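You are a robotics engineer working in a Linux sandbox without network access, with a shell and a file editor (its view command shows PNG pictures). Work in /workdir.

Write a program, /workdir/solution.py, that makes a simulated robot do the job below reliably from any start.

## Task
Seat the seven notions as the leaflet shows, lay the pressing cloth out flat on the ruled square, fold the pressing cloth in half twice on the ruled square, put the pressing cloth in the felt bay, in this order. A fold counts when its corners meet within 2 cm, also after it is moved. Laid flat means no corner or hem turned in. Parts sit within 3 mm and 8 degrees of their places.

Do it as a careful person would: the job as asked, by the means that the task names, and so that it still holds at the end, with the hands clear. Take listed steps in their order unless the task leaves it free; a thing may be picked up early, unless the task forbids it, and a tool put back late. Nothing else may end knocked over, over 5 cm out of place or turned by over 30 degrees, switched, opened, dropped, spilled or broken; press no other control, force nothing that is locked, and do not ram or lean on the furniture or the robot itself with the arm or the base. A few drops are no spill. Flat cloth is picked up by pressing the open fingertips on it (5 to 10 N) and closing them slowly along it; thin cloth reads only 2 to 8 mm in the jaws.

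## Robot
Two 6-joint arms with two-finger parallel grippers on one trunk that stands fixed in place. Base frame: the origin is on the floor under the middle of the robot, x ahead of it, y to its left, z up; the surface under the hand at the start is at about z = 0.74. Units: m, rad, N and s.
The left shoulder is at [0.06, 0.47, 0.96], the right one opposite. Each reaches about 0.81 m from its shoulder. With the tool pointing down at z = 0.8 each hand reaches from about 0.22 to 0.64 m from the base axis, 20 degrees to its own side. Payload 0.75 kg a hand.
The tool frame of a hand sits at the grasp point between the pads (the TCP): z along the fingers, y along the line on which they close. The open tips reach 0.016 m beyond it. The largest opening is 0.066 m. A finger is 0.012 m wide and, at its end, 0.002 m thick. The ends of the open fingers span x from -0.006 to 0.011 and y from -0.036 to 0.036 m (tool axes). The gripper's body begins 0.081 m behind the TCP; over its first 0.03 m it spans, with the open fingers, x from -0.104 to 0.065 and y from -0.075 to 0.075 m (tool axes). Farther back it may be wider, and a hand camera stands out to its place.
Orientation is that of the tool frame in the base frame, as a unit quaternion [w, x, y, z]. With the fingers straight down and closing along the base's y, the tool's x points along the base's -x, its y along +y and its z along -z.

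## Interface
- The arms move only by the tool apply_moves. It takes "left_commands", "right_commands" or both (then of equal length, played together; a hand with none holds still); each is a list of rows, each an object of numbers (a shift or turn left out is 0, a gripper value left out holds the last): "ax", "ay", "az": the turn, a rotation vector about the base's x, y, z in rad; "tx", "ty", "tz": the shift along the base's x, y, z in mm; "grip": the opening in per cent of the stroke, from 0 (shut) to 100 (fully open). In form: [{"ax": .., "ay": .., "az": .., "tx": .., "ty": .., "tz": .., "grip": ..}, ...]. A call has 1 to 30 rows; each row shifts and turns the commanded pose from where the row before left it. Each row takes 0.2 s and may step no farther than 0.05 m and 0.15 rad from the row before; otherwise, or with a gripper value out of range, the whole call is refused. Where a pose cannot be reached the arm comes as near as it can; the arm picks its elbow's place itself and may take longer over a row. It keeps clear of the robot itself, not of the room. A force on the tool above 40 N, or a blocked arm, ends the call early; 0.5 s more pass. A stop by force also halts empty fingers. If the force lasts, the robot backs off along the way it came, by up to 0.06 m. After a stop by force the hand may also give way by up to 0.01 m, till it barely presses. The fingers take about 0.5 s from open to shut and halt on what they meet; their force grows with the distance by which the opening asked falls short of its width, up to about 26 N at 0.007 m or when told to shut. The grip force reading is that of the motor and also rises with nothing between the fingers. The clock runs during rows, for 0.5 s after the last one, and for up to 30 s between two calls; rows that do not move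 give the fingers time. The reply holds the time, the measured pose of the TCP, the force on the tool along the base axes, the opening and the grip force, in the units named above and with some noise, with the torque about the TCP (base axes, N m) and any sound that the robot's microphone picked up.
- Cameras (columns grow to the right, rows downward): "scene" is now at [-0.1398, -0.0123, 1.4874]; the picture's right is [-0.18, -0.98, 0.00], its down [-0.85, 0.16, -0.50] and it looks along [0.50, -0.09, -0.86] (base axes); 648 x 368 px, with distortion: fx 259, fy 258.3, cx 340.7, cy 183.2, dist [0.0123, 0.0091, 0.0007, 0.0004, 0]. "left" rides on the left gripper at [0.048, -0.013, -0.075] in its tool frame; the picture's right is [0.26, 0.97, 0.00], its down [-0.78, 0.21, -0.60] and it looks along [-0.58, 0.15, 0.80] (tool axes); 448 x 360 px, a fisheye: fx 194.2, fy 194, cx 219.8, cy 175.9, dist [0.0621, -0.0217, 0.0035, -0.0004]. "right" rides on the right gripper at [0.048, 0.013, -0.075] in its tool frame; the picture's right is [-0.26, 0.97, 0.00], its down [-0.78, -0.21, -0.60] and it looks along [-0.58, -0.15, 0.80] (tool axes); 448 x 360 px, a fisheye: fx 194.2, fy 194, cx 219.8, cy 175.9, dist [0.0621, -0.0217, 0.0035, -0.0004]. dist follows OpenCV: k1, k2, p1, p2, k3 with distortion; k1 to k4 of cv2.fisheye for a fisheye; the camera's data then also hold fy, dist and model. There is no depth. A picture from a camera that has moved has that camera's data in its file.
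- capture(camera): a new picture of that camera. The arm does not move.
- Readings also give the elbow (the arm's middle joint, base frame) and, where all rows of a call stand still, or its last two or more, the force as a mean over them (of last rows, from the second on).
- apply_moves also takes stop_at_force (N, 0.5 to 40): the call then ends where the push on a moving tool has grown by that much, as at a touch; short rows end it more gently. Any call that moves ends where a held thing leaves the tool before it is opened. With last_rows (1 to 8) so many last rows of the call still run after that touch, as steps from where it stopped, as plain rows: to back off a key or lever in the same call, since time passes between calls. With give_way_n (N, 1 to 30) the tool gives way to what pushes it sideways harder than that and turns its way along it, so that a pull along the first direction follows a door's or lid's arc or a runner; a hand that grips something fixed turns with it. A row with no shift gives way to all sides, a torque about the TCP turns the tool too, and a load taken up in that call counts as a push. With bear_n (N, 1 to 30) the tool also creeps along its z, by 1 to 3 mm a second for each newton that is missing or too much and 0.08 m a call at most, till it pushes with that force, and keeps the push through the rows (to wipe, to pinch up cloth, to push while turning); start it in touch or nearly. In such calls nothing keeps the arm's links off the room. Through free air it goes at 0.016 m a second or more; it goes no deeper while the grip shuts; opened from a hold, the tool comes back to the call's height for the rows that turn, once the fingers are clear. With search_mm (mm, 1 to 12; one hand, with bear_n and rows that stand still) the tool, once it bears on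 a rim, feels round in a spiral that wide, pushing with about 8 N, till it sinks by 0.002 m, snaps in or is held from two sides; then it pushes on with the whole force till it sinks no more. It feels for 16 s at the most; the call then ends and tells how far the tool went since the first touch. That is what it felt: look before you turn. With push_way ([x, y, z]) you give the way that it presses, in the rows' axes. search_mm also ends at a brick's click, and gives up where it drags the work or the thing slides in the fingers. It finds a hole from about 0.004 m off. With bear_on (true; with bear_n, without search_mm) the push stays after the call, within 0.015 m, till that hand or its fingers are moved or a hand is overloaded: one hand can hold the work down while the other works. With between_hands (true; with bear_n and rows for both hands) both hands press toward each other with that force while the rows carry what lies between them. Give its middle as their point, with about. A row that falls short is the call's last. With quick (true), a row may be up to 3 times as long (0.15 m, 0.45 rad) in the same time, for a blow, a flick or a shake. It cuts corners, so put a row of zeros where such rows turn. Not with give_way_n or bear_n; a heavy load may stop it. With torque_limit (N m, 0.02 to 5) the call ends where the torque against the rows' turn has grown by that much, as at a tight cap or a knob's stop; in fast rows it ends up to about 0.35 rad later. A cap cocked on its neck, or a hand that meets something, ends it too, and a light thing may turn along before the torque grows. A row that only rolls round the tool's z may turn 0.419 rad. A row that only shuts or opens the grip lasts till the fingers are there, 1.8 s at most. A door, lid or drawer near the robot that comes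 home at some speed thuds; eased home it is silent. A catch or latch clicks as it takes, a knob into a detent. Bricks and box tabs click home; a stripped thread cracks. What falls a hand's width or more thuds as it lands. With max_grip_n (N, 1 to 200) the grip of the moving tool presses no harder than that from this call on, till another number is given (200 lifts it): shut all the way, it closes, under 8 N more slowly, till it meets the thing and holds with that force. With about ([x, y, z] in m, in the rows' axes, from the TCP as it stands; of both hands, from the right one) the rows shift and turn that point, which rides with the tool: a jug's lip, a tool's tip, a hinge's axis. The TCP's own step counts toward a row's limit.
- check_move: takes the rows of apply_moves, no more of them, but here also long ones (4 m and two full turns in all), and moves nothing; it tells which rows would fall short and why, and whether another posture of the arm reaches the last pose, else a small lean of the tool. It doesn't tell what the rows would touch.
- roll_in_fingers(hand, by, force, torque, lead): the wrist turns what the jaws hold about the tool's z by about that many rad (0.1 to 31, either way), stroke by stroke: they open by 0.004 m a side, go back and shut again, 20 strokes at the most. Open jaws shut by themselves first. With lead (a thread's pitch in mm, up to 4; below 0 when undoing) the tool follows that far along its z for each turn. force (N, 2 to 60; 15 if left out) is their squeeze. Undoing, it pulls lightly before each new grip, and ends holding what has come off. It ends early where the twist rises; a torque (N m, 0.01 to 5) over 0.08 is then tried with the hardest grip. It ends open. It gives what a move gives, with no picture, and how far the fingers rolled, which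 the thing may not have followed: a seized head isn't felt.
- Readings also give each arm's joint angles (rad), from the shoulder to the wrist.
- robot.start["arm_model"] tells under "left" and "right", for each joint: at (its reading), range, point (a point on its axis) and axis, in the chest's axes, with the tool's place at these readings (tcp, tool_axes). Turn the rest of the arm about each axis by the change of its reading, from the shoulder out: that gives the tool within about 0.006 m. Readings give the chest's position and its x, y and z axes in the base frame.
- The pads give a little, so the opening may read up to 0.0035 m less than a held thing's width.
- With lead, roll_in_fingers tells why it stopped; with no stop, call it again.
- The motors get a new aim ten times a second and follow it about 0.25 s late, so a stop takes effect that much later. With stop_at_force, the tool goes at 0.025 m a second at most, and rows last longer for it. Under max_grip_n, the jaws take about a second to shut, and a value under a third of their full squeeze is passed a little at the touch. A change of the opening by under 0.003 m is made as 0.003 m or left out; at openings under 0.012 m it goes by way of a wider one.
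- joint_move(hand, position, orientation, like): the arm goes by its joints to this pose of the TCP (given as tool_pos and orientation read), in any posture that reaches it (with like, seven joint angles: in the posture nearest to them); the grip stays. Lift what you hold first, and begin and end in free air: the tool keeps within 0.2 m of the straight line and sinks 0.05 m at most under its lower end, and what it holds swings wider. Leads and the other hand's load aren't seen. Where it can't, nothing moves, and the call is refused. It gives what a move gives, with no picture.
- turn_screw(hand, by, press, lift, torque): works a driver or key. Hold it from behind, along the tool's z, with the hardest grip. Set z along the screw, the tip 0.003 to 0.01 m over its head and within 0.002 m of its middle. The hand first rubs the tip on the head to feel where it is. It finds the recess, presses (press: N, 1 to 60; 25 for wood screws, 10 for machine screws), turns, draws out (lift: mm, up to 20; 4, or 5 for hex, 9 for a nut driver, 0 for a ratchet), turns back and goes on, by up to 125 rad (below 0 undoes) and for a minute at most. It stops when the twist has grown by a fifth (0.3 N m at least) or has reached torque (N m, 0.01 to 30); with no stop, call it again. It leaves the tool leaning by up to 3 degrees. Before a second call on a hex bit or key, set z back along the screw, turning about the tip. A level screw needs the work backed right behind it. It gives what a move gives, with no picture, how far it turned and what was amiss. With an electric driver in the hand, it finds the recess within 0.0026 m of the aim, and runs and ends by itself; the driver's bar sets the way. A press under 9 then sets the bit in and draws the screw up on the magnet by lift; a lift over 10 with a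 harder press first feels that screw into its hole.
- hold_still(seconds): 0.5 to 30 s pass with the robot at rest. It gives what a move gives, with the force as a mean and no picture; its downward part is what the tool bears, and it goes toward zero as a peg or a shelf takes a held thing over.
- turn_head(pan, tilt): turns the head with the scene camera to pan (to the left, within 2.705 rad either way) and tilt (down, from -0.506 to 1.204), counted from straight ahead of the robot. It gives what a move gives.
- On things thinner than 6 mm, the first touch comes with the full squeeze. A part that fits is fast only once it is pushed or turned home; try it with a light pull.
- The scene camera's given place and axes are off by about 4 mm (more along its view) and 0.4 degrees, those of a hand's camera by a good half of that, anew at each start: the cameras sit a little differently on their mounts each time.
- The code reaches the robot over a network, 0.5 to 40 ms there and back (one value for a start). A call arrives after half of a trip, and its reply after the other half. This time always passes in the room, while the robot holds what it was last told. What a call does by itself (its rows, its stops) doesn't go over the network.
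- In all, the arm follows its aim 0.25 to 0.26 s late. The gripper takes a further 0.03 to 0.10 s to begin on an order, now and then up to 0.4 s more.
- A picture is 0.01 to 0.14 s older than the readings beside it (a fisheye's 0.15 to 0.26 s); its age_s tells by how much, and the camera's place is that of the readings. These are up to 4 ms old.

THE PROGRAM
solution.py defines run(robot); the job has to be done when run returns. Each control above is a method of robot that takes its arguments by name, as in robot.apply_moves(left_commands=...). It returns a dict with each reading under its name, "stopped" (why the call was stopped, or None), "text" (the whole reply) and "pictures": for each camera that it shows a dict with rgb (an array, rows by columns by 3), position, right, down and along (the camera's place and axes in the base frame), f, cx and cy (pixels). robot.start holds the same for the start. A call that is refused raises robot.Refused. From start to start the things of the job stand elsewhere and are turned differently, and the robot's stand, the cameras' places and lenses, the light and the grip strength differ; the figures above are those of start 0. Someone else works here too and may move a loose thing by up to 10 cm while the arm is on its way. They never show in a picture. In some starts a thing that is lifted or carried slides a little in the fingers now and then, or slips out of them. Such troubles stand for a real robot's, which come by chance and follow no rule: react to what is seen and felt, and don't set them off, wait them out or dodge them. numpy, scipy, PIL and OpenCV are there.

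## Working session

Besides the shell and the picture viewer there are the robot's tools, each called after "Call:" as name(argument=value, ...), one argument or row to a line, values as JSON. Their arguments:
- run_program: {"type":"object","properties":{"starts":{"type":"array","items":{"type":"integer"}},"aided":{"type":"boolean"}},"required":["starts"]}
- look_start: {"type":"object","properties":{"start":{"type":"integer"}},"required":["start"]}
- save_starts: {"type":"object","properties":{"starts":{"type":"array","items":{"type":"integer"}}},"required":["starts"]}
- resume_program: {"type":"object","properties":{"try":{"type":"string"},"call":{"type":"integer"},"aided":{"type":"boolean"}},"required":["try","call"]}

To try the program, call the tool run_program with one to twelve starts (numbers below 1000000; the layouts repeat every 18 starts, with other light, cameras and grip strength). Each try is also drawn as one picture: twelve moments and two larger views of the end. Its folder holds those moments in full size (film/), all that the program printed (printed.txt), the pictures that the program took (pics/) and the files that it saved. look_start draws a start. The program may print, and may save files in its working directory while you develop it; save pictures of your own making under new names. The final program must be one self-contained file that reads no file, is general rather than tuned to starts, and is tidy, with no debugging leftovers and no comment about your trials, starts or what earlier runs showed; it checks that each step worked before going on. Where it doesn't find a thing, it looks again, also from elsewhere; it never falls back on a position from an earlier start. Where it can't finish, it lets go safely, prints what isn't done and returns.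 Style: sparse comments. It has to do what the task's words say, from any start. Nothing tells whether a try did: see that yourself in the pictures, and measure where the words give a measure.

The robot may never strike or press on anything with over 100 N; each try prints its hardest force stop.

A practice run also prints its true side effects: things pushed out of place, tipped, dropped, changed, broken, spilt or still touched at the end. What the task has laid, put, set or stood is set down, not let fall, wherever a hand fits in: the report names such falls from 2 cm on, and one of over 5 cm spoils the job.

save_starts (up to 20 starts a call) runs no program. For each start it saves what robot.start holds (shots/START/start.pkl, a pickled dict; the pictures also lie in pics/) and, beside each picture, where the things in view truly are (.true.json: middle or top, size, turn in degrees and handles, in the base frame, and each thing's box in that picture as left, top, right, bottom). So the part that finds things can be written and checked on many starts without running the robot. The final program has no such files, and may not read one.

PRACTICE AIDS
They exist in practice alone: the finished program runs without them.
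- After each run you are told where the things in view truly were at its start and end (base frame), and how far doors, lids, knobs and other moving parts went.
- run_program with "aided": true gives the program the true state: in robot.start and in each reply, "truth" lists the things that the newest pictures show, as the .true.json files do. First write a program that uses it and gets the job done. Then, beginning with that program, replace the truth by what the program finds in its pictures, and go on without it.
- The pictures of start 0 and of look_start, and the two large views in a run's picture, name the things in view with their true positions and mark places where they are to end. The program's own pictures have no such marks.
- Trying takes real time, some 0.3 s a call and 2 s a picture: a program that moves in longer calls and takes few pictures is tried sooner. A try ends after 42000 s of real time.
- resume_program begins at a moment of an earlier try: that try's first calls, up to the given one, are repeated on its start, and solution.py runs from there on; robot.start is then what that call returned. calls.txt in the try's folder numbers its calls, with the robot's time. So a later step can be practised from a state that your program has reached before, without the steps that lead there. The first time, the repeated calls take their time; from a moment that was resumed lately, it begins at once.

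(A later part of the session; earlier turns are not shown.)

```bash
cd /workdir && cat src/d_cloth_sight.py src/g_cloth.py
```

```text
CLOTH = 0.3
CHECK = CLOTH / 8
BAND = 0.0165


def tints(rgb):
    """How green and how blue each pixel is, whatever its brightness."""
    r, g, b = np.moveaxis(rgb, -1, 0)
    level = (r + g + b) / 3 + 10
    return (g - (r + b) / 2) / level, (b - r) / level


def soft_step(x, width):
    return 0.5 + 0.5 * np.tanh(x / width)


def stripes(u, width):
    """1 on the gingham's blue bands; u runs from a hem that begins with a white one."""
    return soft_step(BAND / 2 - np.abs(wrap(u + BAND / 2, CHECK)), width)


def find_checks(view, mat):
    """Where the cloth's blue checks lie, on the ruled square or off it."""
    plan = Plan(mat.p[0] + np.array([-0.25, 0.3]), mat.p[1] + np.array([-0.5, 0.7]), 0.003, TABLE + 0.008)
    rgb = plan.draw(view, blur(view.rgb, 0.6))
    blue, level = tints(rgb)[1].astype(np.float32), rgb.mean(-1)
    blue = np.where(level > 0.4 * np.median(level), np.maximum(blue, 0), 0).astype(np.float32)
    checks = (cv2.morphologyEx(blue, cv2.MORPH_TOPHAT, disc(6)) > 0.17) & (blue > 0.22)
    checks &= cv2.dilate(level, disc(5)) > 1.1 * np.median(level)
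    count, parts = cv2.connectedComponents(cv2.dilate(checks.astype(np.uint8), disc(6)))
    spots = cv2.connectedComponents(checks.astype(np.uint8))[1]
    votes = [0] + [len(np.unique(spots[checks & (parts == i)])) for i in range(1, count)]
    return plan.points[checks & (parts == np.argmax(votes))] if max(votes) >= 6 else None


class Corner:
    """Where two hems meet; blue tells for each whether it begins with a blue band."""

    def __init__(self, p, hems, blue=(0, 0), misfit=0.0):
        self.p, self.hems, self.blue, self.misfit = p, hems, blue, misfit
        self.inward = unit(unit(hems).sum(0))
        self.tip = p

    @property
    def short(self):
        return (self.tip - self.p) @ self.inward

    def moved_to(self, tip):
        return self if tip is None else Corner(tip - 0.002 * self.inward, self.hems)

    def next_to(self, other):
        return (sum(self.blue) + sum(other.blue)) % 2 == 1


class ClothMap:
    """The cloth on the ruled square, seen from above."""

    def __init__(self, view, mat, cell=0.0015):
        self.view, self.mat = view, mat
        self.plan = plan = Plan(mat.p[0] + np.array([-0.24, 0.24]), mat.p[1] + np.array([-0.25, 0.25]), cell, TABLE + 0.001)
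        rgb = plan.draw(view, blur(view.rgb, 0.5))
        green, blue = tints(rgb)
        level = rgb.mean(-1)
        self.on_mat = (np.abs(mat.local(plan.points)[..., :2]) < MAT / 2 - 0.003).all(-1)
        bare = self.on_mat & (green > 0.11) & (level > 50)
        bright, tint = (np.median(level[bare]), np.median(green[bare])) if bare.sum() > 100 else (150, 0.16)
        self.seen = cv2.erode((level > 0.42 * bright).astype(np.uint8), disc(2)) > 0
        unruled = cv2.morphologyEx(np.where(self.seen, green, 0).astype(np.float32), cv2.MORPH_CLOSE, disc(2))
        self.cover = np.clip((0.75 - unruled / tint) / 0.55, 0, 1)
        self.blue = np.clip(blue * self.cover, -0.1, 1).astype(np.float32)
        checks = (self.blue > 0.25) & self.seen & (self.cover > 0.5)
        beyond = cv2.dilate(checks.astype(np.uint8), disc(int(0.02 / cell))) > 0
        mask = np.where(self.on_mat, self.cover > 0.5, beyond) & self.seen
        count, parts = cv2.connectedComponents(cv2.morphologyEx(mask.astype(np.uint8), cv2.MORPH_OPEN, disc(2)))
        votes = np.bincount(parts[checks & self.on_mat], minlength=count) * (np.arange(count) > 0)
        self.mask = ndimage.binary_fill_holes((votes > 0.15 * votes.max())[parts])
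        self.area = self.mask.sum() * cell ** 2
        self.layers = np.dstack([self.cover, self.blue, self.seen, self.seen & self.on_mat]).astype(np.float32)
        rim = self.mask & ~ndimage.binary_erosion(self.mask)
        self.rim = plan.points[rim & ndimage.binary_erosion(self.seen & self.on_mat, iterations=2)]
        self.enclosed = len(self.rim) / max(rim.sum(), 1)

    def sheet(self):
        """The four corners of spread or folded cloth: near left, near right, far right, far left."""
        if self.area < 0.012:
            return None
        box = cv2.boxPoints(cv2.minAreaRect((1e3 * self.plan.points[self.mask][:, :2]).astype(np.float32))) / 1e3
        box = np.c_[box, np.full(4, self.plan.z)]
        box = box[np.argsort([(bearing(self.mat.R.T @ (p - box.mean(0))) - np.pi / 2) % (2 * np.pi) for p in box])]
        guesses = [Corner(p, unit([box[(i + 1) % 4] - p, box[i - 1] - p]), misfit=np.inf) for i, p in enumerate(box)]
        return [self.square_corner(guess) or guess for guess in guesses]

    def square_corner(self, guess, start=0.035):
        """Where the hems near a guessed corner would meet, and the tip that the cloth has there."""
        p, hems = guess.p, unit(guess.hems)
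        for band in (0.04, 0.02, 0.012):
            along = np.linalg.solve(hems[:, :2].T, (self.rim - p)[:, :2].T)
            lines = []
            for u, v in (along, along[::-1]):
                near = (u > start) & (u < start + 0.08) & (np.abs(v) < band) & (v < u - 0.01)
                if near.sum() < 8 or np.ptp(u[near]) < 0.02:
                    return None
                slope = np.cov(u[near], v[near])[0, 1] / (np.var(u[near]) + 0.007 ** 2)
                lines.append((slope, v[near].mean() - slope * u[near].mean()))
            (a, b), (c, d) = lines
            p = p + np.linalg.solve([[1, -c], [-a, 1]], [d, b]) @ hems
            hems = unit(np.array([[1, a], [c, 1]]) @ hems)
        corner = Corner(p, hems)
        corner.tip = self.tip(corner, 0.07)
        return None if corner.tip is None else corner

    def tip(self, corner, within):
        """The outline's outermost point near a corner."""
        near = self.rim[length(self.rim - corner.p) < within]
        depth = near @ corner.inward
        return near[depth < depth.min() + 0.002].mean(0) if len(near) > 5 else None

    def corners(self, near=None, within=np.inf):
        found = []
        reach = int(0.02 / self.plan.cell)
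        for outline in cv2.findContours(self.mask.astype(np.uint8), cv2.RETR_EXTERNAL, cv2.CHAIN_APPROX_NONE)[0]:
            points = self.plan.point(outline[:, 0])
            a, b = unit(np.roll(points, reach, 0) - points), unit(np.roll(points, -reach, 0) - points)
            sharp = ndimage.gaussian_filter1d((a * b).sum(1), 2, mode="wrap")
            inside = sample(self.mask.astype(np.float32), self.plan.index(points + 0.008 * unit(a + b))) > 0.5
            for i in np.flatnonzero((sharp == ndimage.maximum_filter1d(sharp, reach, mode="wrap")) & (sharp > -0.55) & inside):
                if near is None or length(points[i] - near) < within:
                    found.append(self.match(points[i], unit(a[i] + b[i])))
        return sorted((c for c in found if c.misfit < 1.5), key=lambda c: c.misfit)

    def match(self, p, inward):
        """Fits the gingham's corner patterns to the outline's point p and keeps the best."""
        u, v = np.meshgrid(*[np.arange(-0.009, 0.056, 0.003)] * 2)
        weight = np.exp(-(np.maximum(u, 0) ** 2 + np.maximum(v, 0) ** 2) / (2 * 0.035 ** 2))
        soft = np.clip(1.0 * length(p - self.view.pose.p) / self.view.focal[0], 0.002, 0.004)
        wedge = soft_step(u, soft) * soft_step(v, soft)
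        inner = weight * soft_step(u - 0.002, 0.001) * soft_step(v - 0.002, 0.001)
        angles = bearing(inward) + np.array([np.pi / 4, -np.pi / 4])

        def frame(x):
            return p - 0.002 * inward + np.r_[x[:2] * 0.005, 0], heading(angles + 0.15 * x[2:4]) * (1 + 0.07 * x[4:, None])

        def misses(x, pattern):
            origin, hems = frame(x)
            cover, blue, seen, known = np.moveaxis(sample(self.layers, self.plan.index(
                origin + u[..., None] * hems[0] + v[..., None] * hems[1])), -1, 0)
            w = inner * seen + 1e-6
            blue, pattern = (z - np.average(z, weights=w) for z in (blue, pattern))
            blue, pattern = (z / np.sqrt((w * z * z).sum() + 1e-4) for z in (blue, pattern))
            outline = np.where(known > 0.5, cover - wedge, 0.25) * np.sqrt(weight / weight.sum()) * 5
            return np.r_[outline.ravel(), (1.3 * np.sqrt(w) * (blue - pattern)).ravel(), 0.1 * x]

        best = None
        for blue in itertools.product((0, 1), repeat=2):
            a, b = (stripes(z - BAND * k, soft) for z, k in zip((u, v), blue))
            x, cost = descend(lambda x: misses(x, a * b + 0.2 * (a + b)), np.zeros(6))
            if best is None or cost < best.misfit:
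                best = Corner(*frame(x), blue, cost)
        return best
INSET = 0.022
HALF_HOLD = 0.125


def surroundings(rig):
    leaflet = rig.mat * Pose([MAT[0] / 2, 0, 0], turn([0, 0.35, 0]))
    return [PLATFORM, Solid(leaflet, [0, -0.24, 0], [0.05, 0.26, 0.29])] + rig.fixtures


def touching(p, yaw, lean):
    """The pose in which both fingertips touch the level of p, on either side of it."""
    R = tool_axes(yaw, lean * heading(yaw)[:2])
    return Pose(p - R @ [0.001, 0, TIP] + UP * 0.005 * abs(np.sin(lean)), R)


def pinch_pose(arm, p, ridge, width, solids, stray=0.45):
    """The easiest pose that pinches up a ridge through p, with its cost; None if there is none."""
    ridge = arm.outward(p) + wrap(ridge - arm.outward(p), np.pi)
    options = sorted(((lean ** 2 + 3 * off ** 2 + 0.1 * (ridge + off - arm.outward(p)) ** 2, ridge + off, lean)
                      for off in np.linspace(-stray, stray, 7) for lean in np.radians(np.arange(-19, 39, 3.8))))
    for cost, yaw, lean in options:
        pose = touching(p, yaw, lean)
        if arm.reaches(pose) and clearance(pose, width, solids) > 0.005:
            pose.cost = cost
            return pose
    return None


def corner_pose(arm, corner, solids):
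    return pinch_pose(arm, at_height(corner.p + INSET * corner.inward, TABLE), bearing(corner.inward), 0.05, solids)


def holds_cloth(arm):
    return 0.0007 < arm.width < 0.012


def press(rig, poses, widths, load=6.5):
    above = {arm: pose.shifted(UP * 0.008) for arm, pose in poses.items()}
    rig.move({arm: [pose.shifted(UP * 0.03), pose] for arm, pose in above.items()}, 0.02, widths)
    rig.settle(above, 0.0015, 4)
    return rig.play({arm: [pose.shifted(UP * z) for z in (0.005, 0.002, 0, 0, 0)] for arm, pose in poses.items()},
                    loads=np.array([0, 0, 0, 0.5, 1]) * load)


def gather(rig, poses, width, load=6.5, pace=0.006):
    """Shuts the fingers along the cloth under pressure, which a stopped call takes off."""
    press(rig, poses, dict.fromkeys(poses, width), load)
    for _ in range(6):
        if rig.grip(dict.fromkeys(poses, 0.0), int(max(arm.width for arm in poses) / pace) + 1):
            return
        rig.play({arm: [arm.pose.shifted(UP * (pose.p[2] - arm.pose.p[2]))] * 2 for arm, pose in poses.items()}, loads=load)


def pinch(rig, poses, width, by=0.02):
    gather(rig, poses, width)
    rig.move({arm: arm.pose.shifted(UP * by) for arm in poses}, 0.008)
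    return all(holds_cloth(arm) for arm in poses)


def survey(rig):
    rig.park(*rig.arms)
    rig.pause()
    return ClothMap(rig.scene(), rig.mat)


def hover(rig, poses, width=OPENING):
    """Takes the hands to where their cameras have these poses' fingertips in clear view."""
    routes = {}
    for arm, pose in poses.items():
        spot = pose.shifted(UP * 0.075)
        routes[arm] = [arm.pose.shifted(UP * np.clip(0.86 - arm.pose.p[2], 0, 0.2)), spot.shifted(UP * 0.05), spot]
    rig.move(routes, 0.035, dict.fromkeys(poses, width))


def corner_near(rig, arm, p, within=0.03):
    corners = ClothMap(look_on_mat(rig, arm), rig.mat, 0.001).corners(p, within)
    return corners[0] if corners else None


def fingertip(arm, p, yaw=None):
    """The pose in which the shut fingers end at p."""
    lean = arm.lean_to_reach(p + UP * TIP) - np.clip((0.26 - p[0]) / 0.04, 0, 1) * np.array([0.25, 0])
    R = tool_axes(arm.outward(p) if yaw is None else yaw, lean)
    return Pose(p - R @ [0.001, 0, TIP] + UP * 0.005 * np.sin(length(lean)), R)


def can_touch(arm, p):
    return length(arm.lean_to_reach(p + UP * TIP)) < 0.6 and p[0] > 0.21


def put_finger(rig, arm, p, load=6.0):
    pose = fingertip(arm, p)
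    rig.go(arm, [arm.pose.shifted(UP * np.clip(0.84 - arm.pose.p[2], 0, 0.2)), pose.shifted(UP * 0.08),
                 pose.shifted(UP * 0.03)], width=0.0, within=0.003)
    return rig.play({arm: [pose.shifted(UP * z) for z in (0.022, 0.012, 0.005, 0.001, 0, 0)]},
                    loads=np.array([0, 0, 0, 0, 0.5, 1]) * load)


def stroke(rig, arm, route, load=6.0, step=0.012):
    points = np.concatenate([np.linspace(a, b, int(length(b - a) / step) + 2)[1:] for a, b in zip(route, route[1:])])
    poses = [fingertip(arm, p) for p in itertools.takewhile(lambda p: can_touch(arm, p), points)]
    return bool(poses) and rig.play({arm: poses}, loads=load)


def lift(rig, *arms, by=0.05):
    rig.move({arm: arm.pose.shifted(UP * by) for arm in arms}, 0.02)


def slide(rig, route):
    """Draws the cloth along under a fingertip, with the arm that gets farthest and pulls rather than pushes."""
    def ease(arm):
        points = np.linspace(route[0], route[-1], 12)
        reached = len(list(itertools.takewhile(lambda p: can_touch(arm, p), points)))
        return reached - length(arm.lean_to_reach(route[-1] + UP * TIP))

    arm = max(rig.arms, key=ease)
    if can_touch(arm, route[0]):
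        rig.park(*(other for other in rig.arms if other is not arm))
        if put_finger(rig, arm, route[0]):
            stroke(rig, arm, route)
        lift(rig, arm)


def shift_cloth(rig, local, shift):
    """Slides the cloth, known by points on it in the mat's frame, by its leading side."""
    across = np.abs((local - local.mean(0)) @ [shift[1], -shift[0]]) / length(shift)
    depth = local @ unit(shift)
    lane = across < max(0.03, across.min() + 0.01)
    start = local[lane & (depth > depth[lane].max() - 0.025)].mean(0) - 0.008 * unit(shift)
    end = np.clip(start + shift, [-0.17, 2 * rig.cloth_y - 0.17], [0.16, 0.2])
    gate = [[0.09, 0.15]] if start[1] > 0.22 else []
    slide(rig, [rig.mat([x, y, 0]) for x, y in [start] + gate + [end]])


def bring_onto_mat(rig, middle, within):
    for _ in range(8):
        cloth = survey(rig)
        checks = find_checks(cloth.view, rig.mat)
        if checks is not None:
            local = rig.mat.local(checks)[:, :2]
            shift = np.add(middle, [0, rig.cloth_y]) - (local.min(0) + local.max(0)) / 2
            if length(shift) < within:
                return cloth
            shift_cloth(rig, local, shift * (1 + 0.015 / length(shift)))
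    raise Failed("the cloth could not be brought onto the ruled square")


def held_at(rig, x, z, inward, half=HALF_HOLD):
    """Both hands with a hem, x ahead of the middle of the ruled square and z above it.

    inward is the angle from the x axis at which the diagonals run into the cloth from the held corners.
    """
    poses = {}
    for arm in rig.arms:
        p = rig.mat([x, rig.cloth_y + arm.side * half, z])
        lean = arm.lean_to_reach(p + UP * 0.01, REACH + 0.005)
        lean = lean if length(lean) > 0.25 else 0.25 * heading(arm.outward(p))[:2]
        yaw = arm.outward(p) + np.clip(wrap(arm.twist - arm.side * inward - arm.outward(p)), -1.6, 1.6)
        R = tool_axes(yaw, lean)
        poses[arm] = Pose(p - R @ [0, 0, TIP - 0.004], R)
    return poses


def carry_hem(rig, stations, step=0.018):
    stations = [held_at(rig, *station) for station in stations]
    return rig.move({arm: [station[arm] for station in stations] for arm in rig.arms}, step)


def choose_pair(rig, corners):
    """Two neighbouring corners for the left and right hand, and the shift that brings both within reach."""
    solids, options = surroundings(rig), []
    shifts = sorted(lattice(*[np.arange(-0.09, 0.091, 0.03)] * 2, [0]), key=length)
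    for pair in itertools.permutations(corners[:4], 2):
        a, b = pair
        if length(a.p - b.p) > CLOTH + 0.015 or a.p[1] < b.p[1] - 0.04:
            continue
        for shift in shifts:
            moved = [Corner(corner.p + shift, corner.hems) for corner in pair]
            if length(shift) and any((np.abs(rig.mat.local(c.p)[:2]) > MAT / 2 - 0.02).any() for c in moved):
                continue
            poses = [corner_pose(arm, corner, solids) for arm, corner in zip(rig.arms, moved)]
            if None not in poses:
                cost = a.misfit + b.misfit + poses[0].cost + poses[1].cost + 0.7 * (not a.next_to(b)) + 6 * length(shift)
                options.append((cost, a, b, shift))
                break
    return min(options, key=lambda option: option[0])[1:] if options else None


def take_corner(rig, arm, corner, solids):
    for _ in range(4):
        pose = corner_pose(arm, corner, solids) or arm.over(at_height(corner.p, TABLE + TIP))
        hover(rig, {arm: pose})
        seen = corner_near(rig, arm, corner.p, 0.09)
        if seen is None:
            return False
        moved, corner = length(seen.p - corner.p), seen
        pose = corner_pose(arm, corner, solids)
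        if moved > 0.035:
            continue
        if pose is None:
            return False
        if pinch(rig, {arm: pose}, 0.05):
            arm.twist = yaw_and_lean(pose.R)[0] - bearing(corner.inward)
            return True
    return False


def take_two_corners(rig, a, b):
    """Takes the corners one after the other; the first is lifted aside to make room for the other hand."""
    orders = []
    for (first, own), (second, other) in itertools.permutations(zip(rig.arms, (a, b))):
        aside = other.p + 0.235 * unit(unit(own.p - other.p) + [0, 1.2 * first.side, 0])
        if length(a.p - b.p) > 0.235 and a.p[1] - b.p[1] > 0.19:
            aside = own.p
        orders.append((length(aside - rig.mat.p), first, own, aside, second, other))
    _, first, own, aside, second, other = min(orders, key=lambda order: order[0])
    if not take_corner(rig, first, own, surroundings(rig)):
        return False
    if aside is not own.p:
        yaw = yaw_and_lean(first.pose.R)[0]
        rig.move({first: [first.over(p + UP * 0.06, yaw) for p in (own.p, aside)]}, 0.015)
    return take_corner(rig, second, other, surroundings(rig) + hand_solids(first.pose)) and holds_cloth(first)


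def lay_out(rig, way):
    inward = np.pi / 2 + way * np.pi / 4
    x = np.clip(rig.mat.local((rig.left.pose.p + rig.right.pose.p) / 2)[0], -0.1, 0.05)
    if not carry_hem(rig, [(x, 0.12, inward, 0.12), (x, 0.31, inward), (-way * 0.19, 0.30, inward)]):
        return False
    rig.pause(1.0)
    path = [(-0.19, 0.27), (-0.1, 0.225), (0.0, 0.14), (0.1, 0.03), (0.135, 0.01)]
    return carry_hem(rig, [(way * x, z, inward) for x, z in path], 0.014)


def draw_along(rig, paths):
    """Presses shut fingertips on the cloth and takes it along these paths."""
    starts = {arm: path[0] for arm, path in paths.items()}
    hover(rig, starts, 0.0)
    done = press(rig, starts, dict.fromkeys(starts, 0.0)) and rig.play(paths, loads=6.0)
    lift(rig, *paths)
    return done


def cloth_place(rig):
    """Where the spread cloth is to lie: on the ruled square, with its corners in reach."""
    return rig.mat * flat_pose(max(0.412 - rig.mat.p[0], -0.012), rig.cloth_y, 0, 0)


def square_up(rig, corners):
    """Draws the spread cloth to its place by the two corners that lead."""
    place = cloth_place(rig)
    shifts = place(CLOTH / 2 * np.array([[-1, 1, 0], [-1, -1, 0], [1, -1, 0], [1, 1, 0]])) - [c.p for c in corners]
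    shifts[:, 1:] = shifts[:, 1].mean(), 0
    paths = {}
    for arm, near, far in zip(rig.arms, (0, 1), (3, 2)):
        lead = far if shifts[near, 0] > 0 else near
        spot, shift = corners[lead].p + 0.05 * corners[lead].inward, shifts[near] * 1.1
        paths[arm] = [fingertip(arm, spot + shift * t) for t in np.linspace(0, 1, 8)]
    return draw_along(rig, paths)
```

```bash
cd /workdir && cat src/h_fold.py; cat e45.py; cat e47.py; cat common.py; cat x.sh p.sh build.py
```

```text
P = dict(inset=0.016, width=0.066, load=10.0, pace=0.044, taut=0.002, top=0.165, back=(0.38, 0.2), end=0.012, drag=0.04)


def apart(poses, width=0.0):
    a, b = poses.values()
    return min(clearance(a, width, hand_solids(b)), clearance(b, width, hand_solids(a)))


def tip_of(arm):
    return arm.pose([0, 0, TIP])


class Crease:
    """Pinches up both ends of a fold line, lets the halves hang together and lays them down trailing."""

    def __init__(self, rig, left, right, way, finish):
        self.rig, self.way = rig, way
        self.along = unit(at_height(right - left, 0))
        self.ahead = np.cross(UP, self.along)
        self.ends = {rig.left: at_height(left, TABLE) + P["inset"] * self.along,
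                     rig.right: at_height(right, TABLE) - P["inset"] * self.along}
        self.finish = (finish - (left + right) / 2) @ self.ahead
        self.start = self.finish - way * (0.135 + P["drag"])
        for least in np.arange(0.1, 0.7, 0.03):
            self.poses = {arm: self.astride(arm, least) for arm in rig.arms}
            if apart(self.poses, OPENING) > 0.02:
                break

    def astride(self, arm, least):
        for lean in np.arange(least, 0.62, 0.03):
            pose = touching(self.ends[arm], bearing(arm.side * self.along), lean)
            if arm.reaches(pose, REACH):
                break
        return pose

    def at(self, x, z, back=0.0):
        poses = {}
        for arm, pose in self.poses.items():
            tip = pose([0, 0, TIP]) + self.ahead * x + UP * z - arm.side * self.along * P["taut"]
            yaw, lean = yaw_and_lean(pose.R)
            for more in np.arange(0, 0.5, 0.02):
                R = tool_axes(yaw, lean + (more * heading(arm.outward(tip)) - self.way * back * self.ahead)[:2])
                poses[arm] = Pose(tip - R @ [0, 0, TIP], R)
                if arm.reaches(poses[arm]):
                    break
        return poses

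    def carry(self, *stations):
        poses = [self.at(*station) for station in stations]
        return self.rig.move({arm: [station[arm] for station in poses] for arm in self.poses}, 0.012)

    def take(self):
        gather(self.rig, self.poses, P["width"], P["load"], P["pace"])

    def hang(self):
        self.carry((0, 0.03), (0, P["top"] - 0.02), (self.start, P["top"], P["back"][0]))
        self.rig.pause(1.0)

    def lay(self):
        rig = self.rig
        path = [(0.0, 0.14), (0.35, 0.105), (0.62, 0.07), (0.87, 0.028), (1.0, P["end"])]
        self.carry(*[(self.start + (self.finish - self.start) * t, z, np.interp(t, [0.5, 1], P["back"])) for t, z in path])
        rig.let_go(rig.arms, 0.03, 5)
        rig.move({arm: [arm.pose.shifted(UP * z + self.way * self.ahead * 0.012) for z in (0.04, 0.1)] for arm in rig.arms}, 0.015)


def turn_strip(rig, corners, goal):
    """Turns the once folded cloth a quarter turn under two fingertips, so that its fold lies on the left."""
    centre = np.mean([corner.p for corner in corners], 0)
    angle = wrap(bearing(rig.mat.R[:, 0]) - bearing(corners[0].p + corners[3].p - corners[1].p - corners[2].p))
    paths = {}
    for arm, corner, middle in zip(rig.arms, corners, (0.6, 0.2)):
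        spot = corner.p + np.array([0.04, 0.035]) @ corner.hems[::-arm.side]
        paths[arm] = [fingertip(arm, centre + (goal - centre) * min(1, 1.6 * t) + turn(UP * angle * t) @ (spot - centre) * (1 + 0.02 * min(1, 4 * t)),
                                arm.outward(spot) + angle * (t - middle)) for t in np.linspace(0, 1, 28)]
    return draw_along(rig, paths)
P.update(Q)
def body(robot):
    rig,L,R=resume(robot); m=rig.mat
    if FIRST:
        DEV('start'); C=own(rig); C=C[np.argsort([(bearing(p-C.mean(0))-np.pi/2)%(2*np.pi) for p in C])]
        loud_crease(rig,Crease(rig,(C[0]+C[3])/2,(C[1]+C[2])/2,-1,m([-0.07,0,0])),'fold 1')
        turn_strip(rig,survey(rig).sheet(),m([0.012,0.08,0])); rig.park(L,R); mark(rig,'turned')
    P.update(Q2); c=survey(rig).sheet(); DEV("strip"); C=own(rig); C=C[np.argsort(C[:,0])]; A,B=C[2:].mean(0),C[:2].mean(0)
    b=at_height((A+B)/2,TABLE); n=np.cross(UP,unit(at_height(A-B,0))); a=b+n*(((c[0].p+c[3].p)/2-b)@n)
    loud_crease(rig,Crease(rig,a,b,WAY,m([-0.1 if WAY<0 else 0.05,0,0])),'fold 2')
    closeup(rig,R,own(rig).mean(0)-[0.0,-0.03,0],'held folded')
def body(robot):
    rig,L,R=resume(robot); m=rig.mat
    c=survey(rig).sheet()[0]; tip=at_height(own(rig,1),TABLE); inw=c.inward; yaw=bearing(inw)+np.pi/2
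    def at(d,z,lean=0.0):
        Rr=tool_axes(yaw,lean*inw[:2]); return Pose(tip+inw*d+UP*z-Rr@[0,0,TIP],Rr)
    hover(rig,{L:at(DEEP-0.016,0)},0.032); look_on_mat(rig,L)
    press(rig,{L:at(DEEP-0.016,0)},{L:0.032},2.0); keep('held open',rig.look(L))
    rig.play({L:[at(DEEP-w/2,0) for w in np.linspace(0.032,0,7)]},{L:np.linspace(0.032,0,7)},loads=0); rig.grip({L:0.0}); keep('held shut',rig.look(L)); DEV('shut')
    rig.move({L:[at(DEEP+0.01,0.025,0.2),at(DEEP+0.04,0.035,LEAN),at(DEEP+FAR,HIGH,LEAN)]},0.01); keep('held over',rig.look(L)); DEV('over')
    rig.move({L:[at(DEEP+0.04,0.04,LEAN),at(DEEP+0.005,0.035,0.6)]},0.01); keep('held back',rig.look(L)); DEV('back')
    rig.let_go([L],0.03); lift(rig,L); closeup(rig,L,own(rig,1),'held after')
    rig.park(L); DEV('dressed'); mark(rig,'dressed')
import sys
_scene=Rig.scene; _lom=look_on_mat
def _tag(): 
    f=sys._getframe(2)
    return f.f_code.co_name+'<'+f.f_back.f_code.co_name
def _s(rig):
    v=_scene(rig); keep('scene '+_tag(),v); return v
Rig.scene=_s
def look_on_mat(rig,arm):
    v=_lom(rig,arm); keep(arm.name[0].upper()+' '+_tag(),v,sure=v.sure); return v
def DEV(tag,cams=''):
    keep(tag,_scene(RIG)); t=SPY.truth.get('pressing cloth')
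    for a in RIG.arms:
        if a.name[0] in cams: keep(a.name[0].upper()+' '+tag,RIG.look(a))
    if t: print(SPY.n,tag,(1e3*(np.array(t['own_corners'])-SPY.truth['ruled square']['top'])).round().astype(int).tolist(),t['lies_open'],t['top_z'],[a.width for a in RIG.arms])
def resume(robot):
    rig=Rig(robot); restore(rig,STATE); _scene(rig)
    return rig,rig.left,rig.right
def begin(robot):
    rig=Rig(robot); L,R=rig.arms
    rig.park(L,R); calibrate_scene(rig); calibrate_arm(rig,R); rig.park(R); calibrate_arm(rig,L); mark(rig,'calibrated')
    return rig,L,R
def run(robot): devrun(robot,body)
_pinch=pinch; PICS=False
def pinch(rig,poses,*a,**k):
    r=_pinch(rig,poses,*a,**k)
    for arm,pose in poses.items():
        y,l=yaw_and_lean(pose.R)
        print(SPY.n,'pinch',arm.name,(1e3*rig.mat.local(pose([0,0,TIP]))).round(),'yaw',round(np.degrees(y)),'lean',round(np.degrees(length(l))),'drift',(1e3*(arm.pose.p-pose.p)).round(),'w',arm.width,r)
        if PICS: keep(arm.name[0].upper()+' pinched',rig.look(arm))
    return r
def tip_pose(arm,p,yaw=None,margin=0.0):
    lean=arm.lean_to_reach(p+UP*TIP,REACH-margin)
    R=tool_axes(arm.outward(p) if yaw is None else yaw,lean)
    return Pose(p-R@[0.001,0,TIP]+UP*0.005*np.sin(length(lean)),R)
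def put(rig,arm,pose,load,width=0.0):
    rig.move({arm:[arm.pose.shifted(UP*np.clip(0.82-arm.pose.p[2],0,1)),pose.shifted(UP*0.06),pose.shifted(UP*0.025)]},0.03,{arm:width})
    rig.settle({arm:pose.shifted(UP*0.025)},0.002,3)
    rig.play({arm:[pose.shifted(UP*z) for z in (0.018,0.01,0.004,0.001,0,0)]},loads=np.array([0,0,0,0,0.5,1])*load)
def closeup(rig,arm,p,tag):
    pose=arm.over(at_height(p,0.82)-0.02*heading(arm.outward(p)))
    rig.go(arm,[arm.pose.shifted(UP*np.clip(0.82-arm.pose.p[2],0,1)),pose],width=OPENING,within=0.01); v=look_on_mat(rig,arm); LOG[-1]['tag']=tag; LOG[-1]['spot']=p
    t=SPY.truth['pressing cloth']; C=(1e3*(np.array(t['own_corners'])-SPY.truth['ruled square']['top'])).round().astype(int)
    print(SPY.n,tag,C[np.argmin(length(C-1e3*rig.mat.local(p)))].tolist(),t['lies_open'])
def wipe(rig,arm,a,b,load,width=0.0,yaw=None):
    put(rig,arm,tip_pose(arm,a,yaw),load,width)
    n=int(length(b-a)/0.006)
    ok=rig.play({arm:[tip_pose(arm,p,yaw) for p in np.linspace(a,b,n)]},loads=load)
    rig.move({arm:arm.pose.shifted(UP*0.05)},0.02)
def flick(rig,arm,a,out,yaw,load=4):
    put(rig,arm,tip_pose(arm,a,yaw),load,0.014)
    w=np.linspace(0.014,0.066,12)
    rig.play({arm:[tip_pose(arm,a+out*(x-0.014)/2,yaw) for x in w]},{arm:w},loads=load)
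    rig.move({arm:arm.pose.shifted(UP*0.05)},0.02)
def own(rig,i=None):
    C=np.array(SPY.truth['pressing cloth']['own_corners'])-SPY.truth['ruled square']['top']+rig.mat.p
    return C if i is None else C[i]
def sides(rig):
    C=own(rig); return (1e3*length((C-np.roll(C,-1,0))[:,:2])).round().tolist()
WATCH=set()
def watch(name,cams=''):
    f=globals()[name]
    def g(*a,**k):
        r=f(*a,**k); DEV('mid '+name,cams)
        print('      tips',[(1e3*RIG.mat.local(tip_of(x))).round().astype(int).tolist() for x in RIG.arms]); return r
    globals()[name]=g
_tip=ClothMap.tip
def loud_tips():
    def t(s,c,w):
        r=_tip(s,c,w)
        if s.view.fisheye: print('   tip',None if r is None else (1e3*s.mat.local(r)[:2]).round().tolist(),s.view.sure)
        return r
    ClothMap.tip=t
def gaps(rig):
    C=own(rig); print('gaps',{f'{i}{j}':(round(1e3*length((C[i]-C[j])[:2])),round(1e3*length(C[i]-C[j]))) for i,j in itertools.combinations(range(4),2) if length(C[i]-C[j])<0.12})
def mm(p): return (1e3*RIG.mat.local(p)).round().astype(int).tolist()
def loud_loads():
    f=Rig.play
    def g(s,paths,grips=None,loads=0.0,**k):
        r=f(s,paths,grips,loads,**k)
        if np.any(loads):
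            print('   load',[(a.name[0],mm(P[0]([0,0,TIP])),mm(P[-1]([0,0,TIP])),(1e3*(tip_of(a)-P[-1]([0,0,TIP]))).round(1).tolist(),a.force.tolist()) for a,P in paths.items()])
        return r
    Rig.play=g
def watchm(cls,name,cams=''):
    f=getattr(cls,name)
    def g(*a,**k):
        r=f(*a,**k); DEV('mid '+name,cams)
        print('      tips',[mm(tip_of(x)) for x in RIG.arms],r); return r
    setattr(cls,name,g)
_sq=ClothMap.square_corner
def loud_square():
    def t(s,*a):
        r=_sq(s,*a)
        if s.view.fisheye: print('   square',mm(a[0].p)[:2],None if r is None else (mm(r.p)[:2],mm(r.tip)[:2]),s.view.sure)
        return r
    ClothMap.square_corner=t
def loud_crease(rig,c,tag):
    print('  ',tag,[mm(p)[:2] for p in c.ends.values()],[(int(np.degrees(yaw_and_lean(p.R)[0])),int(np.degrees(length(yaw_and_lean(p.R)[1])))) for p in c.poses.values()])
    hover(rig,c.poses); [look_on_mat(rig,a) for a in rig.arms]
    c.take(); DEV('shut'); c.hang(); DEV('hanging'); keep('held',rig.look(rig.right)); c.lay(); rig.park(*rig.arms); DEV('laid'); gaps(rig); mark(rig,tag)
#!/bin/bash
cd /workdir; cat common.py $1 > e.py; python3 build.py e.py $2
#!/bin/bash
# p.sh eN.py RUN 'params'
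cd /workdir; (echo "$3"; cat $1) > ep.py; ./x.sh ep.py $2
import sys, glob, pickle
src="\n\n".join(open(f).read() for f in sorted(glob.glob('/workdir/src/*.py')))
if len(sys.argv)>1:
    src+="\n\n"+open('/workdir/devhook.py').read()+"\n\n"
    if len(sys.argv)>2:
        S=pickle.load(open(glob.glob(f'/workdir/runs/{sys.argv[2]}*/log.pkl')[0],'rb'))[1]
        src+="STATE="+repr(S[max(S)])+"\n"
    src+=open(sys.argv[1]).read()
open('/workdir/solution.py','w').write(src)
compile(src,'solution','exec')
```

```bash
cd /workdir && cat devhook.py dev.py v2.sh hw.py tv.py; cat e17.py e18.py e19.py; cat old/h_fold_classic.py; ls runs | tail -20
```

```text
import pickle, traceback, time
np.set_printoptions(precision=4,suppress=True,linewidth=170)
LOG=[]; RIG=None
_init=Rig.__init__
def _spy_init(s,r):
    global RIG
    _init(s,r); RIG=s
Rig.__init__=_spy_init
class Spy:
    def __init__(s,r): s.r=r; s.start=r.start; s.Refused=r.Refused; s.n=0; s.truth={}; s.note(r.start); s.clock=0
    def note(s,rep):
        for t in rep.get('truth',None) or []: s.truth[t['name']]=t
    def __getattr__(s,k):
        f=getattr(s.r,k)
        def g(**kw):
            rep=f(**kw); s.n+=1; s.note(rep); s.clock=rep.get('clock',s.clock)
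            if k!='check_move' and (rep['stopped'] or 'out of reach' in rep['text']):
                print('   [call',s.n,'stop]',rep['stopped'],[l[:150] for l in rep['text'].split('\n') if 'out of reach' in l])
            if 'sound' in rep['text'] or 'heard' in rep['text']: print('   [call',s.n,']',[l[:150] for l in rep['text'].split('\n') if 'sound' in l or 'heard' in l])
            return rep
        return g
def keep(tag,view,**extra):
    v=copy.copy(view); d=dict(tag=tag,scale=0.85,mat=None if RIG is None or RIG.mat is None else (RIG.mat.p,RIG.mat.R),call=SPY.n,jpg=cv2.imencode('.png',np.clip(v.rgb*0.85,0,255).round().astype(np.uint8))[1].tobytes(),p=v.pose.p,R=v.pose.R,focal=v.focal,centre=v.centre,dist=v.dist,fisheye=v.fisheye,truth=copy.deepcopy(SPY.truth),**extra)
    if hasattr(v,'mount'): d['mount']=(v.mount.p,v.mount.R)
    LOG.append(d)
def state(rig):
    return dict(mat=(rig.mat.p.tolist(),rig.mat.R.tolist()),fix=(rig.scene_fix.p.tolist(),rig.scene_fix.R.tolist()),gains={k:v.tolist() for k,v in rig.gains.items()},arms=[(a.errors.tolist(),a.doubt.tolist(),a.mount_error.tolist()) for a in rig.arms])
def restore(rig,s):
    rig.mat=Pose(*s['mat']); rig.scene_fix=Pose(*s['fix']); rig.gains.update({k:np.array(v) for k,v in s.get('gains',{}).items()})
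    for a,(e,d,m) in zip(rig.arms,s['arms']): a.errors=np.array(e); a.doubt=np.array(d); a.mount_error=np.array(m); a.pose=a.true(a.q)
STATES={}
def mark(rig,tag):
    STATES[SPY.n]=state(rig); print('== call',SPY.n,'t',SPY.clock,tag)
def devrun(robot,body):
    global SPY
    SPY=Spy(robot)
    try: body(SPY)
    except Exception: print(traceback.format_exc()[-1500:])
    pickle.dump((LOG,STATES),open('log.pkl','wb'))
import glob, pickle, json, sys
def source(parts=None):
    return "\n\n".join(open(f).read() for f in sorted(glob.glob('/workdir/src/*.py')) if parts is None or f.split('/')[-1][0] in parts)
exec(compile(source(),'merged','exec'))
open('/workdir/view/merged.py','w').write(source())
from mont import montage
np.set_printoptions(precision=4,suppress=True,linewidth=170)
def loadpic(f):
    p=json.load(open(f[:-4]+'.json')); p['rgb']=cv2.imread(f)[:,:,::-1].copy(); return p
def show(f,rgb): cv2.imwrite('/workdir/view/'+f+'.png',np.ascontiguousarray(np.clip(rgb,0,255).astype(np.uint8)[:,:,::-1]))
def truth(s):
    t={}
    for c in ['scene','left','right']:
        for th in json.load(open(f'/workdir/shots/{s}/pics/000_{c}.true.json'))['things']: t[th['name']]=th
    return t
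def shot(s): return pickle.load(open(f'/workdir/shots/{s}/start.pkl','rb'))
def qR(q): return Rotation.from_quat([q[1],q[2],q[3],q[0]]).as_matrix()
def big(rgb,S): return cv2.resize(np.clip(rgb,0,255).astype(np.uint8),None,fx=S,fy=S,interpolation=cv2.INTER_CUBIC)
def dots(im,uv,S,col=(255,0,0),r=1):
    for u in np.reshape(uv,(-1,2)):
        if np.all(abs(u)<5000): cv2.circle(im,tuple((((u+0.5)*S-0.5)*16).astype(int)),int(r*16),col,-1,cv2.LINE_AA,4)
def views(run):
    L,S=pickle.load(open(glob.glob(f'/workdir/runs/{run}*/log.pkl')[0],'rb')); out=[]
    for d in L:
        v=View.__new__(View); v.rgb=cv2.imdecode(np.frombuffer(d['jpg'],np.uint8),1).astype(np.float32)/d.get('scale',1); v.pose=Pose(d['p'],d['R'])
        for k in d:
            if k not in ('p','R','jpg'): setattr(v,k,d[k])
        if 'mount' in d: v.mount=Pose(*d['mount'])
        v.mat=Pose(*d['mat']) if d.get('mat') else Pose(*S[max(S)]['mat']) if S else None
        out.append(v)
    return out
def topview(v,xs,ys,cell,z=TABLE): return Plan(xs,ys,cell,z).draw(v)[::-1,::-1].copy()
def label(im,t):
    im=np.ascontiguousarray(np.clip(im,0,255).astype(np.uint8)); cv2.putText(im,str(t),(3,14),0,0.45,(255,255,0),1); return im
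def upright(v): return v.rgb[::-1,::-1] if v.fisheye else v.rgb
#!/bin/bash
# v2.sh RUN scene-slice hand-tags
cd /workdir; python3 zs.py $1 ${2:-:} 5; cp view/a.png view/b.png; python3 hw.py $1 ${3:-held}; python3 - <<'P'
import cv2, numpy as np
a,b=cv2.imread('/workdir/view/a.png'),cv2.imread('/workdir/view/b.png')
b=cv2.resize(b,None,fx=0.63,fy=0.63,interpolation=cv2.INTER_AREA); w=max(a.shape[1],b.shape[1])
cv2.imwrite('/workdir/view/a.png',np.vstack([cv2.copyMakeBorder(x,0,0,0,w-x.shape[1],0) for x in (b,a)]))
P
from dev import *
V=[v for r in sys.argv[1].split(',') for v in views(r) if v.fisheye and v.tag.startswith(tuple(sys.argv[2].split(',')))]
if len(sys.argv)>3: V=eval('V['+sys.argv[3]+']')
show('a',montage([label(big(upright(v)[120:,90:370],1.3),f'{v.call} {v.tag}') for v in V],4,1.0))
from dev import *
# top views of the whole mat: tv.py RUNS TAGPREFIXES [slice]
V=[v for r in sys.argv[1].split(',') for v in views(r) if v.tag.startswith(tuple(sys.argv[2].split(',')))]
if len(sys.argv)>3: V=eval('V['+sys.argv[3]+']')
ims=[]
for v in V:
    t=v.truth['pressing cloth']; off=v.mat.p-v.truth['ruled square']['top']; c=v.mat.p
    P=Plan(c[0]+np.array([-.2,.21]),c[1]+np.array([-.2,.21]),0.0008,TABLE+0.002); im=np.clip(P.draw(v)[::-1,::-1],0,255).astype(np.uint8).copy()
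    dots(im,np.array(im.shape[1::-1])-1-P.index(np.array(t['own_corners'])+off),1,r=2.5)
    ims.append(label(im,f'{v.call} {v.tag} {t["lies_open"]}'))
show('a',montage(ims,3,1.0))
def body(robot):
    rig,L,R=begin(robot) if 'STATE' not in globals() else resume(robot)
    cloth=bring_onto_mat(rig,[-0.025,-0.02],0.025); mark(rig,'slid')
    for k in range(3):
        C=cloth.corners(); print([(c.blue,round(float(c.misfit),2),(1e3*rig.mat.local(c.p)[:2]).round().tolist()) for c in C])
        a,b,shift=choose_pair(rig,C); print(shift)
        if not length(shift): break
        shift_cloth(rig,rig.mat.local(cloth.plan.points[cloth.mask])[:,:2],shift[:2]*1.3); cloth=survey(rig)
    ok=take_two_corners(rig,a,b); print('took',ok); mark(rig,'took')
    if ok: lay_out(rig,1 if np.cross(b.p - a.p, a.inward + b.inward)[2] < 0 else -1)
    rig.let_go(rig.arms,0.03); rig.park(L,R); DEV('laid'); print(sides(rig)); mark(rig,'laid')
def body(robot):
    rig,L,R=resume(robot); m=rig.mat
    closeup(rig,L,own(rig,0),'before'); closeup(rig,L,m([-0.13,0.13,0]),'before'); closeup(rig,R,own(rig,3),'before')
    put_finger(rig,R,m([0.06,-0.06,0]))
    c=m([-0.143,0.143,0]); inward=unit([1,-1,0])
    a=c+0.075*inward+UP*0.004; b=c+0.008*inward+UP*0.003
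    pose=fingertip(L,a); rig.go(L,[pose.shifted(UP*0.06),pose.shifted(UP*0.02),pose],0.02,width=0.013,within=0.001)
    stroke(rig,L,[a,b],0,0.005); DEV('mid')
    rig.play({L:[fingertip(L,at_height(b,TABLE))]*4},loads=np.array([2,5,6,6])); DEV('mid')
    lift(rig,L,R); closeup(rig,L,c,'swept')
    rig.park(L,R); DEV('laid'); print(sides(rig)); mark(rig,'swept')
    P={a:at_height(own(rig,i),TABLE)+np.array([-0.02,-a.side*0.008,0]) for a,i in ((L,0),(R,3))}
    for a in rig.arms: put_finger(rig,a,P[a])
    DEV('mid')
    rig.play({a:[fingertip(a,P[a]+t*np.array([-0.008,a.side*0.014,0])) for t in np.linspace(0.2,1,5)] for a in rig.arms},loads=6); DEV('mid')
    lift(rig,L,R); closeup(rig,L,own(rig,0),'spread');  closeup(rig,R,own(rig,3),'spread')
    rig.park(L,R); DEV('laid'); print(sides(rig)); mark(rig,'spread')
def turn_out(rig,arm,hinge,inward,size):
    r=max(0.65*size,0.012)
    route=[hinge+inward*(1.3*size+0.012)+UP*0.004]+[hinge+r*np.cos(a)*inward+UP*max(0.004,0.85*r*np.sin(a)) for a in np.radians([20,60,90,120,150])]
    end=hinge-inward*(r+0.002)
    pose=fingertip(arm,route[0]); rig.go(arm,[arm.pose.shifted(UP * np.clip(0.84 - arm.pose.p[2], 0, 0.2)),pose.shifted(UP*0.06),pose.shifted(UP*0.02),pose],0.025,width=0.013,within=0.001)
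    stroke(rig,arm,route+[end+UP*0.002],0,0.005)
    rig.play({arm:[fingertip(arm,end)]*4},loads=np.array([2,5,6,6])); DEV('mid')
def body(robot):
    rig,L,R=resume(robot); m=rig.mat
    C=survey(rig).sheet(); print([round(1e3*c.short) for c in C])
    put_finger(rig,R,m([0.06,-0.06,0]))
    closeup(rig,L,C[0].p,'before'); c=ClothMap(look_on_mat(rig,L),m,0.001).square_corner(C[0]); print(c.short)
    turn_out(rig,L,c.p+c.short*c.inward,c.inward,c.short)
    lift(rig,L,R); closeup(rig,L,c.p,'swept'); c=ClothMap(look_on_mat(rig,L),m,0.001).square_corner(C[0]); print(c.short)
    C=survey(rig).sheet(); print([round(1e3*c.short) for c in C]); DEV('laid'); print(sides(rig)); mark(rig,'flat')
    fold(rig,C)
def fold(rig,C,bite=0.03,side=0.012):
    L,R=rig.arms; m=rig.mat
    near={L:C[0],R:C[1]}; far={L:C[3],R:C[2]}
    poses={}; start={}; end={}
    for a in rig.arms:
        c=near[a]; along=c.hems[1] if a is L else c.hems[0]; hem=c.hems[0] if a is L else c.hems[1]
        start[a]=c.p+along*(bite-0.02)+hem*side
        poses[a]=pinch_pose(a,start[a],bearing(hem),0.04,surroundings(rig),0.15)
        end[a]=far[a].p-along*(bite-0.01)+hem*side
    hover(rig,poses); print(pinch(rig,poses,0.04)); DEV('mid')
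    for a in rig.arms: keep('held',rig.look(a))
    def at(a,t,z):
        p=at_height(start[a]+(end[a]-start[a])*t,TABLE+z); R_=tool_axes(yaw_and_lean(poses[a].R)[0],a.lean_to_reach(p+UP*0.012,REACH+0.005))
        return Pose(p-R_@[0,0,TIP],R_)
    for st in ([(0.15,0.055),(0.45,0.11),(0.55,0.11)],[(0.8,0.055)],[(1,0.015),(1,0.008)]):
        rig.move({a:[at(a,*s) for s in st] for a in rig.arms},0.012); DEV('mid')
    rig.let_go(rig.arms,0.04); DEV('mid'); lift(rig,L,R)
    closeup(rig,L,far[L].p,'folded'); closeup(rig,R,far[R].p,'folded')
    rig.park(L,R); DEV('laid'); mark(rig,'folded')
SHORT = 0.002
DROP = 0.02
RL = 0.3
PEEL = (0.8, 0.5, -0.02)


def apart(poses, width=0.0):
    a, b = poses.values()
    return min(clearance(a, width, hand_solids(b)), clearance(b, width, hand_solids(a)))


def tips_at(points, yaws):
    """Poses with the fingertips at these points that lean just enough to reach them and to keep the hands apart."""
    for extra in np.arange(0, 0.7, 0.04):
        poses = {}
        for arm, p in points.items():
            x, y = arm.lean_to_reach(p + UP * 0.012, REACH + 0.005)
            y = -arm.side * max(-arm.side * y, extra if arm.side > 0 else extra / 2)
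            R = tool_axes(yaws[arm], [x - 0.25 * np.clip((0.27 - p[0]) / 0.04, 0, 1), y])
            poses[arm] = Pose(p - R @ [0, 0, TIP], R)
        if apart(poses, 0.02) > 0.018:
            break
    return poses


def tip_of(arm):
    return arm.pose([0, 0, TIP])


def fold_axes(arm, corner):
    """At a near corner: the way along the side hem and the way along the near hem."""
    return corner.hems[::-arm.side]


def closer_look(rig, arm, corner, within=0.04):
    return corner.moved_to(ClothMap(look_on_mat(rig, arm), rig.mat, 0.001).tip(corner, within))


class Grip:
    """How a hand takes a near corner to a far one.

    Its middle is depth from the near hem and inset from the side; its jaws are skewed against the hem;
    it ends short of the far hem.
    """

    def __init__(self, arm, near, far, depth, inset, skew, opening, short, reverse=False):
        self.arm, self.near, self.far, self.reverse = arm, near, far, reverse
        self.depth, self.inset, self.skew, self.opening, self.short = depth, inset, skew, opening, short
        self.ahead, self.across = near.hems[::-arm.side]

    def closing(self, part=0.0):
        return turn(UP * self.arm.side * self.skew * (1 - 2 * np.clip(part, 0, 1))) @ self.ahead

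    def facing(self):
        return -1 if self.reverse else 1

    def yaw(self, part=0.0):
        return bearing(self.closing(part)) - self.arm.side * self.facing() * np.pi / 2

    def place(self, part=0.0):
        start = self.near.p + self.depth * self.ahead + self.inset * self.across
        end = self.far.p + np.array([self.inset, self.short]) @ self.far.hems[::-self.arm.side]
        return start + (end - start) * part

    def pose(self, least_lean=0.0):
        for lean in np.arange(least_lean, 0.72, 0.03):
            pose = touching(self.place(), self.yaw(), self.facing() * lean)
            if self.arm.reaches(pose):
                break
        return pose

    def aim(self, rig):
        hover(rig, {self.arm: self.pose()})
        seen = ClothMap(look_on_mat(rig, self.arm), rig.mat, 0.001).square_corner(self.near, 0.012)
        if seen is not None and length(seen.p - self.near.p) < 0.02:
            self.near = Corner(seen.p, self.near.hems)


class Fold:
    """Takes the near hem in both hands and lays it on the far one."""

    def __init__(self, rig, corners, left, right):
        self.rig = rig
        self.grips = [Grip(rig.left, corners[0], corners[3], *left), Grip(rig.right, corners[1], corners[2], *right)]

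    def at(self, part, height, opening=0.0):
        return tips_at({grip.arm: grip.place(part) + UP * height + grip.closing(part) * opening / 2 for grip in self.grips},
                       {grip.arm: grip.yaw(part) for grip in self.grips})

    def carry(self, *stations):
        poses = [self.at(*station) for station in stations]
        return self.rig.move({arm: [station[arm] for station in poses] for arm in self.rig.arms}, 0.012)

    def peel(self):
        """The left hand curls the hem up against the right one's pressing finger, so that all layers stand in its jaws."""
        left, pinning = self.rig.left, self.grips[1]
        pin = tip_of(pinning.arm) + pinning.closing() * pinning.opening / 2
        span, (yaw, lean), route = tip_of(left) - pin, yaw_and_lean(left.pose.R), []
        for t in (0.3, 0.65, 1):
            rise_by, R = PEEL[1] * np.sqrt(t), tool_axes(yaw, lean + ([0, -0.6] - lean) * t)
            p = pin + length(span) * (1 + PEEL[2] * t) * (np.cos(rise_by) * heading(bearing(span) - PEEL[0] * t) + UP * np.sin(rise_by))
            route.append(Pose(p - R @ [0, 0, TIP], R))
        self.rig.move({left: route}, 0.009)

    def take(self, layered):
        rig = self.rig
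        for grip in self.grips:
            arm = grip.arm
            grip.aim(rig)
            if not press(rig, {arm: grip.pose()}, {arm: grip.opening}):
                return False
            if layered and arm is rig.right:
                self.peel()
            shut_slowly(rig, arm)
            if layered and arm is rig.left:
                R = tool_axes(grip.yaw(0.25), [0, -0.55])
                rig.move({arm: Pose(grip.place() + UP * 0.012 - R @ [0, 0, TIP], R)}, 0.009)
        if not all(holds_cloth(arm) for arm in rig.arms):
            return False
        self.carry((0.22, 0.07), (0.45, 0.115))
        rig.pause()
        cloth = ClothMap(rig.scene(), rig.mat)
        for grip in self.grips:
            grip.far = grip.far.moved_to(cloth.tip(grip.far, 0.045))
        spots = [grip.near.p + 0.02 * grip.near.inward for grip in self.grips]
        left_behind = sample(cloth.mask.astype(np.float32), cloth.plan.index(spots)).max() > 0.5
        return all(holds_cloth(arm) for arm in rig.arms) and not left_behind

    def put_back(self):
        if max(tip_of(arm)[2] for arm in self.rig.arms) > TABLE + 0.02:
            self.carry((0.1, 0.04), (0, 0.012), (-0.05, 0.01))
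        self.rig.let_go(self.rig.arms, 0.03)
        lift(self.rig, *self.rig.arms)

    def lay(self):
        rig = self.rig
        self.carry((0.55, 0.115), (0.72, 0.08))
        for grip in self.grips:
            grip.far = closer_look(rig, grip.arm, grip.far, 0.045)
        self.carry((0.88, 0.05), (1, DROP + 0.008), (1, DROP))
        rig.settle(self.at(1, DROP), 0.0015, 3)
        held = all(holds_cloth(arm) for arm in rig.arms)
        widths = np.array([0.006, 0.012, 0.018, 0.024, 0.024])
        poses = [self.at(1, DROP, width) for width in widths]
        rig.play({arm: [station[arm] for station in poses] for arm in rig.arms}, dict.fromkeys(rig.arms, widths))
        rig.let_go(rig.arms, 0.024)
        lift(rig, *rig.arms)
        return held


def fold_in_half(rig, tries, layered):
    for left, right in tries:
        corners = survey(rig).sheet()
        if corners is None:
            return False
        fold = Fold(rig, corners, left, right)
        if fold.take(layered):
            return fold.lay()
        fold.put_back()
    return False


def turn_strip(rig, corners, goal):
    """Turns the once folded cloth a quarter turn under two fingertips, so that its fold lies on the left."""
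    centre = np.mean([corner.p for corner in corners], 0)
    angle = wrap(bearing(rig.mat.R[:, 0]) - bearing(corners[0].p + corners[3].p - corners[1].p - corners[2].p))
    paths = {}
    for arm, corner, middle in zip(rig.arms, corners, (0.6, 0.2)):
        spot = corner.p + np.array([0.04, 0.035]) @ fold_axes(arm, corner)
        paths[arm] = [fingertip(arm, centre + (goal - centre) * min(1, 1.6 * t) + turn(UP * angle * t) @ (spot - centre) * (1 + 0.02 * min(1, 4 * t)),
                                arm.outward(spot) + angle * (t - middle)) for t in np.linspace(0, 1, 28)]
    return draw_along(rig, paths)
058_start3
059_start3
060_start3
061_start3
062_start3
063_start3
064_start3
065_start3
066_start3
067_start3
068_start3
069_start3
070_start3
071_start3
072_start3
073_start3
074_start3
075_start3
076_start3
077_start3
```

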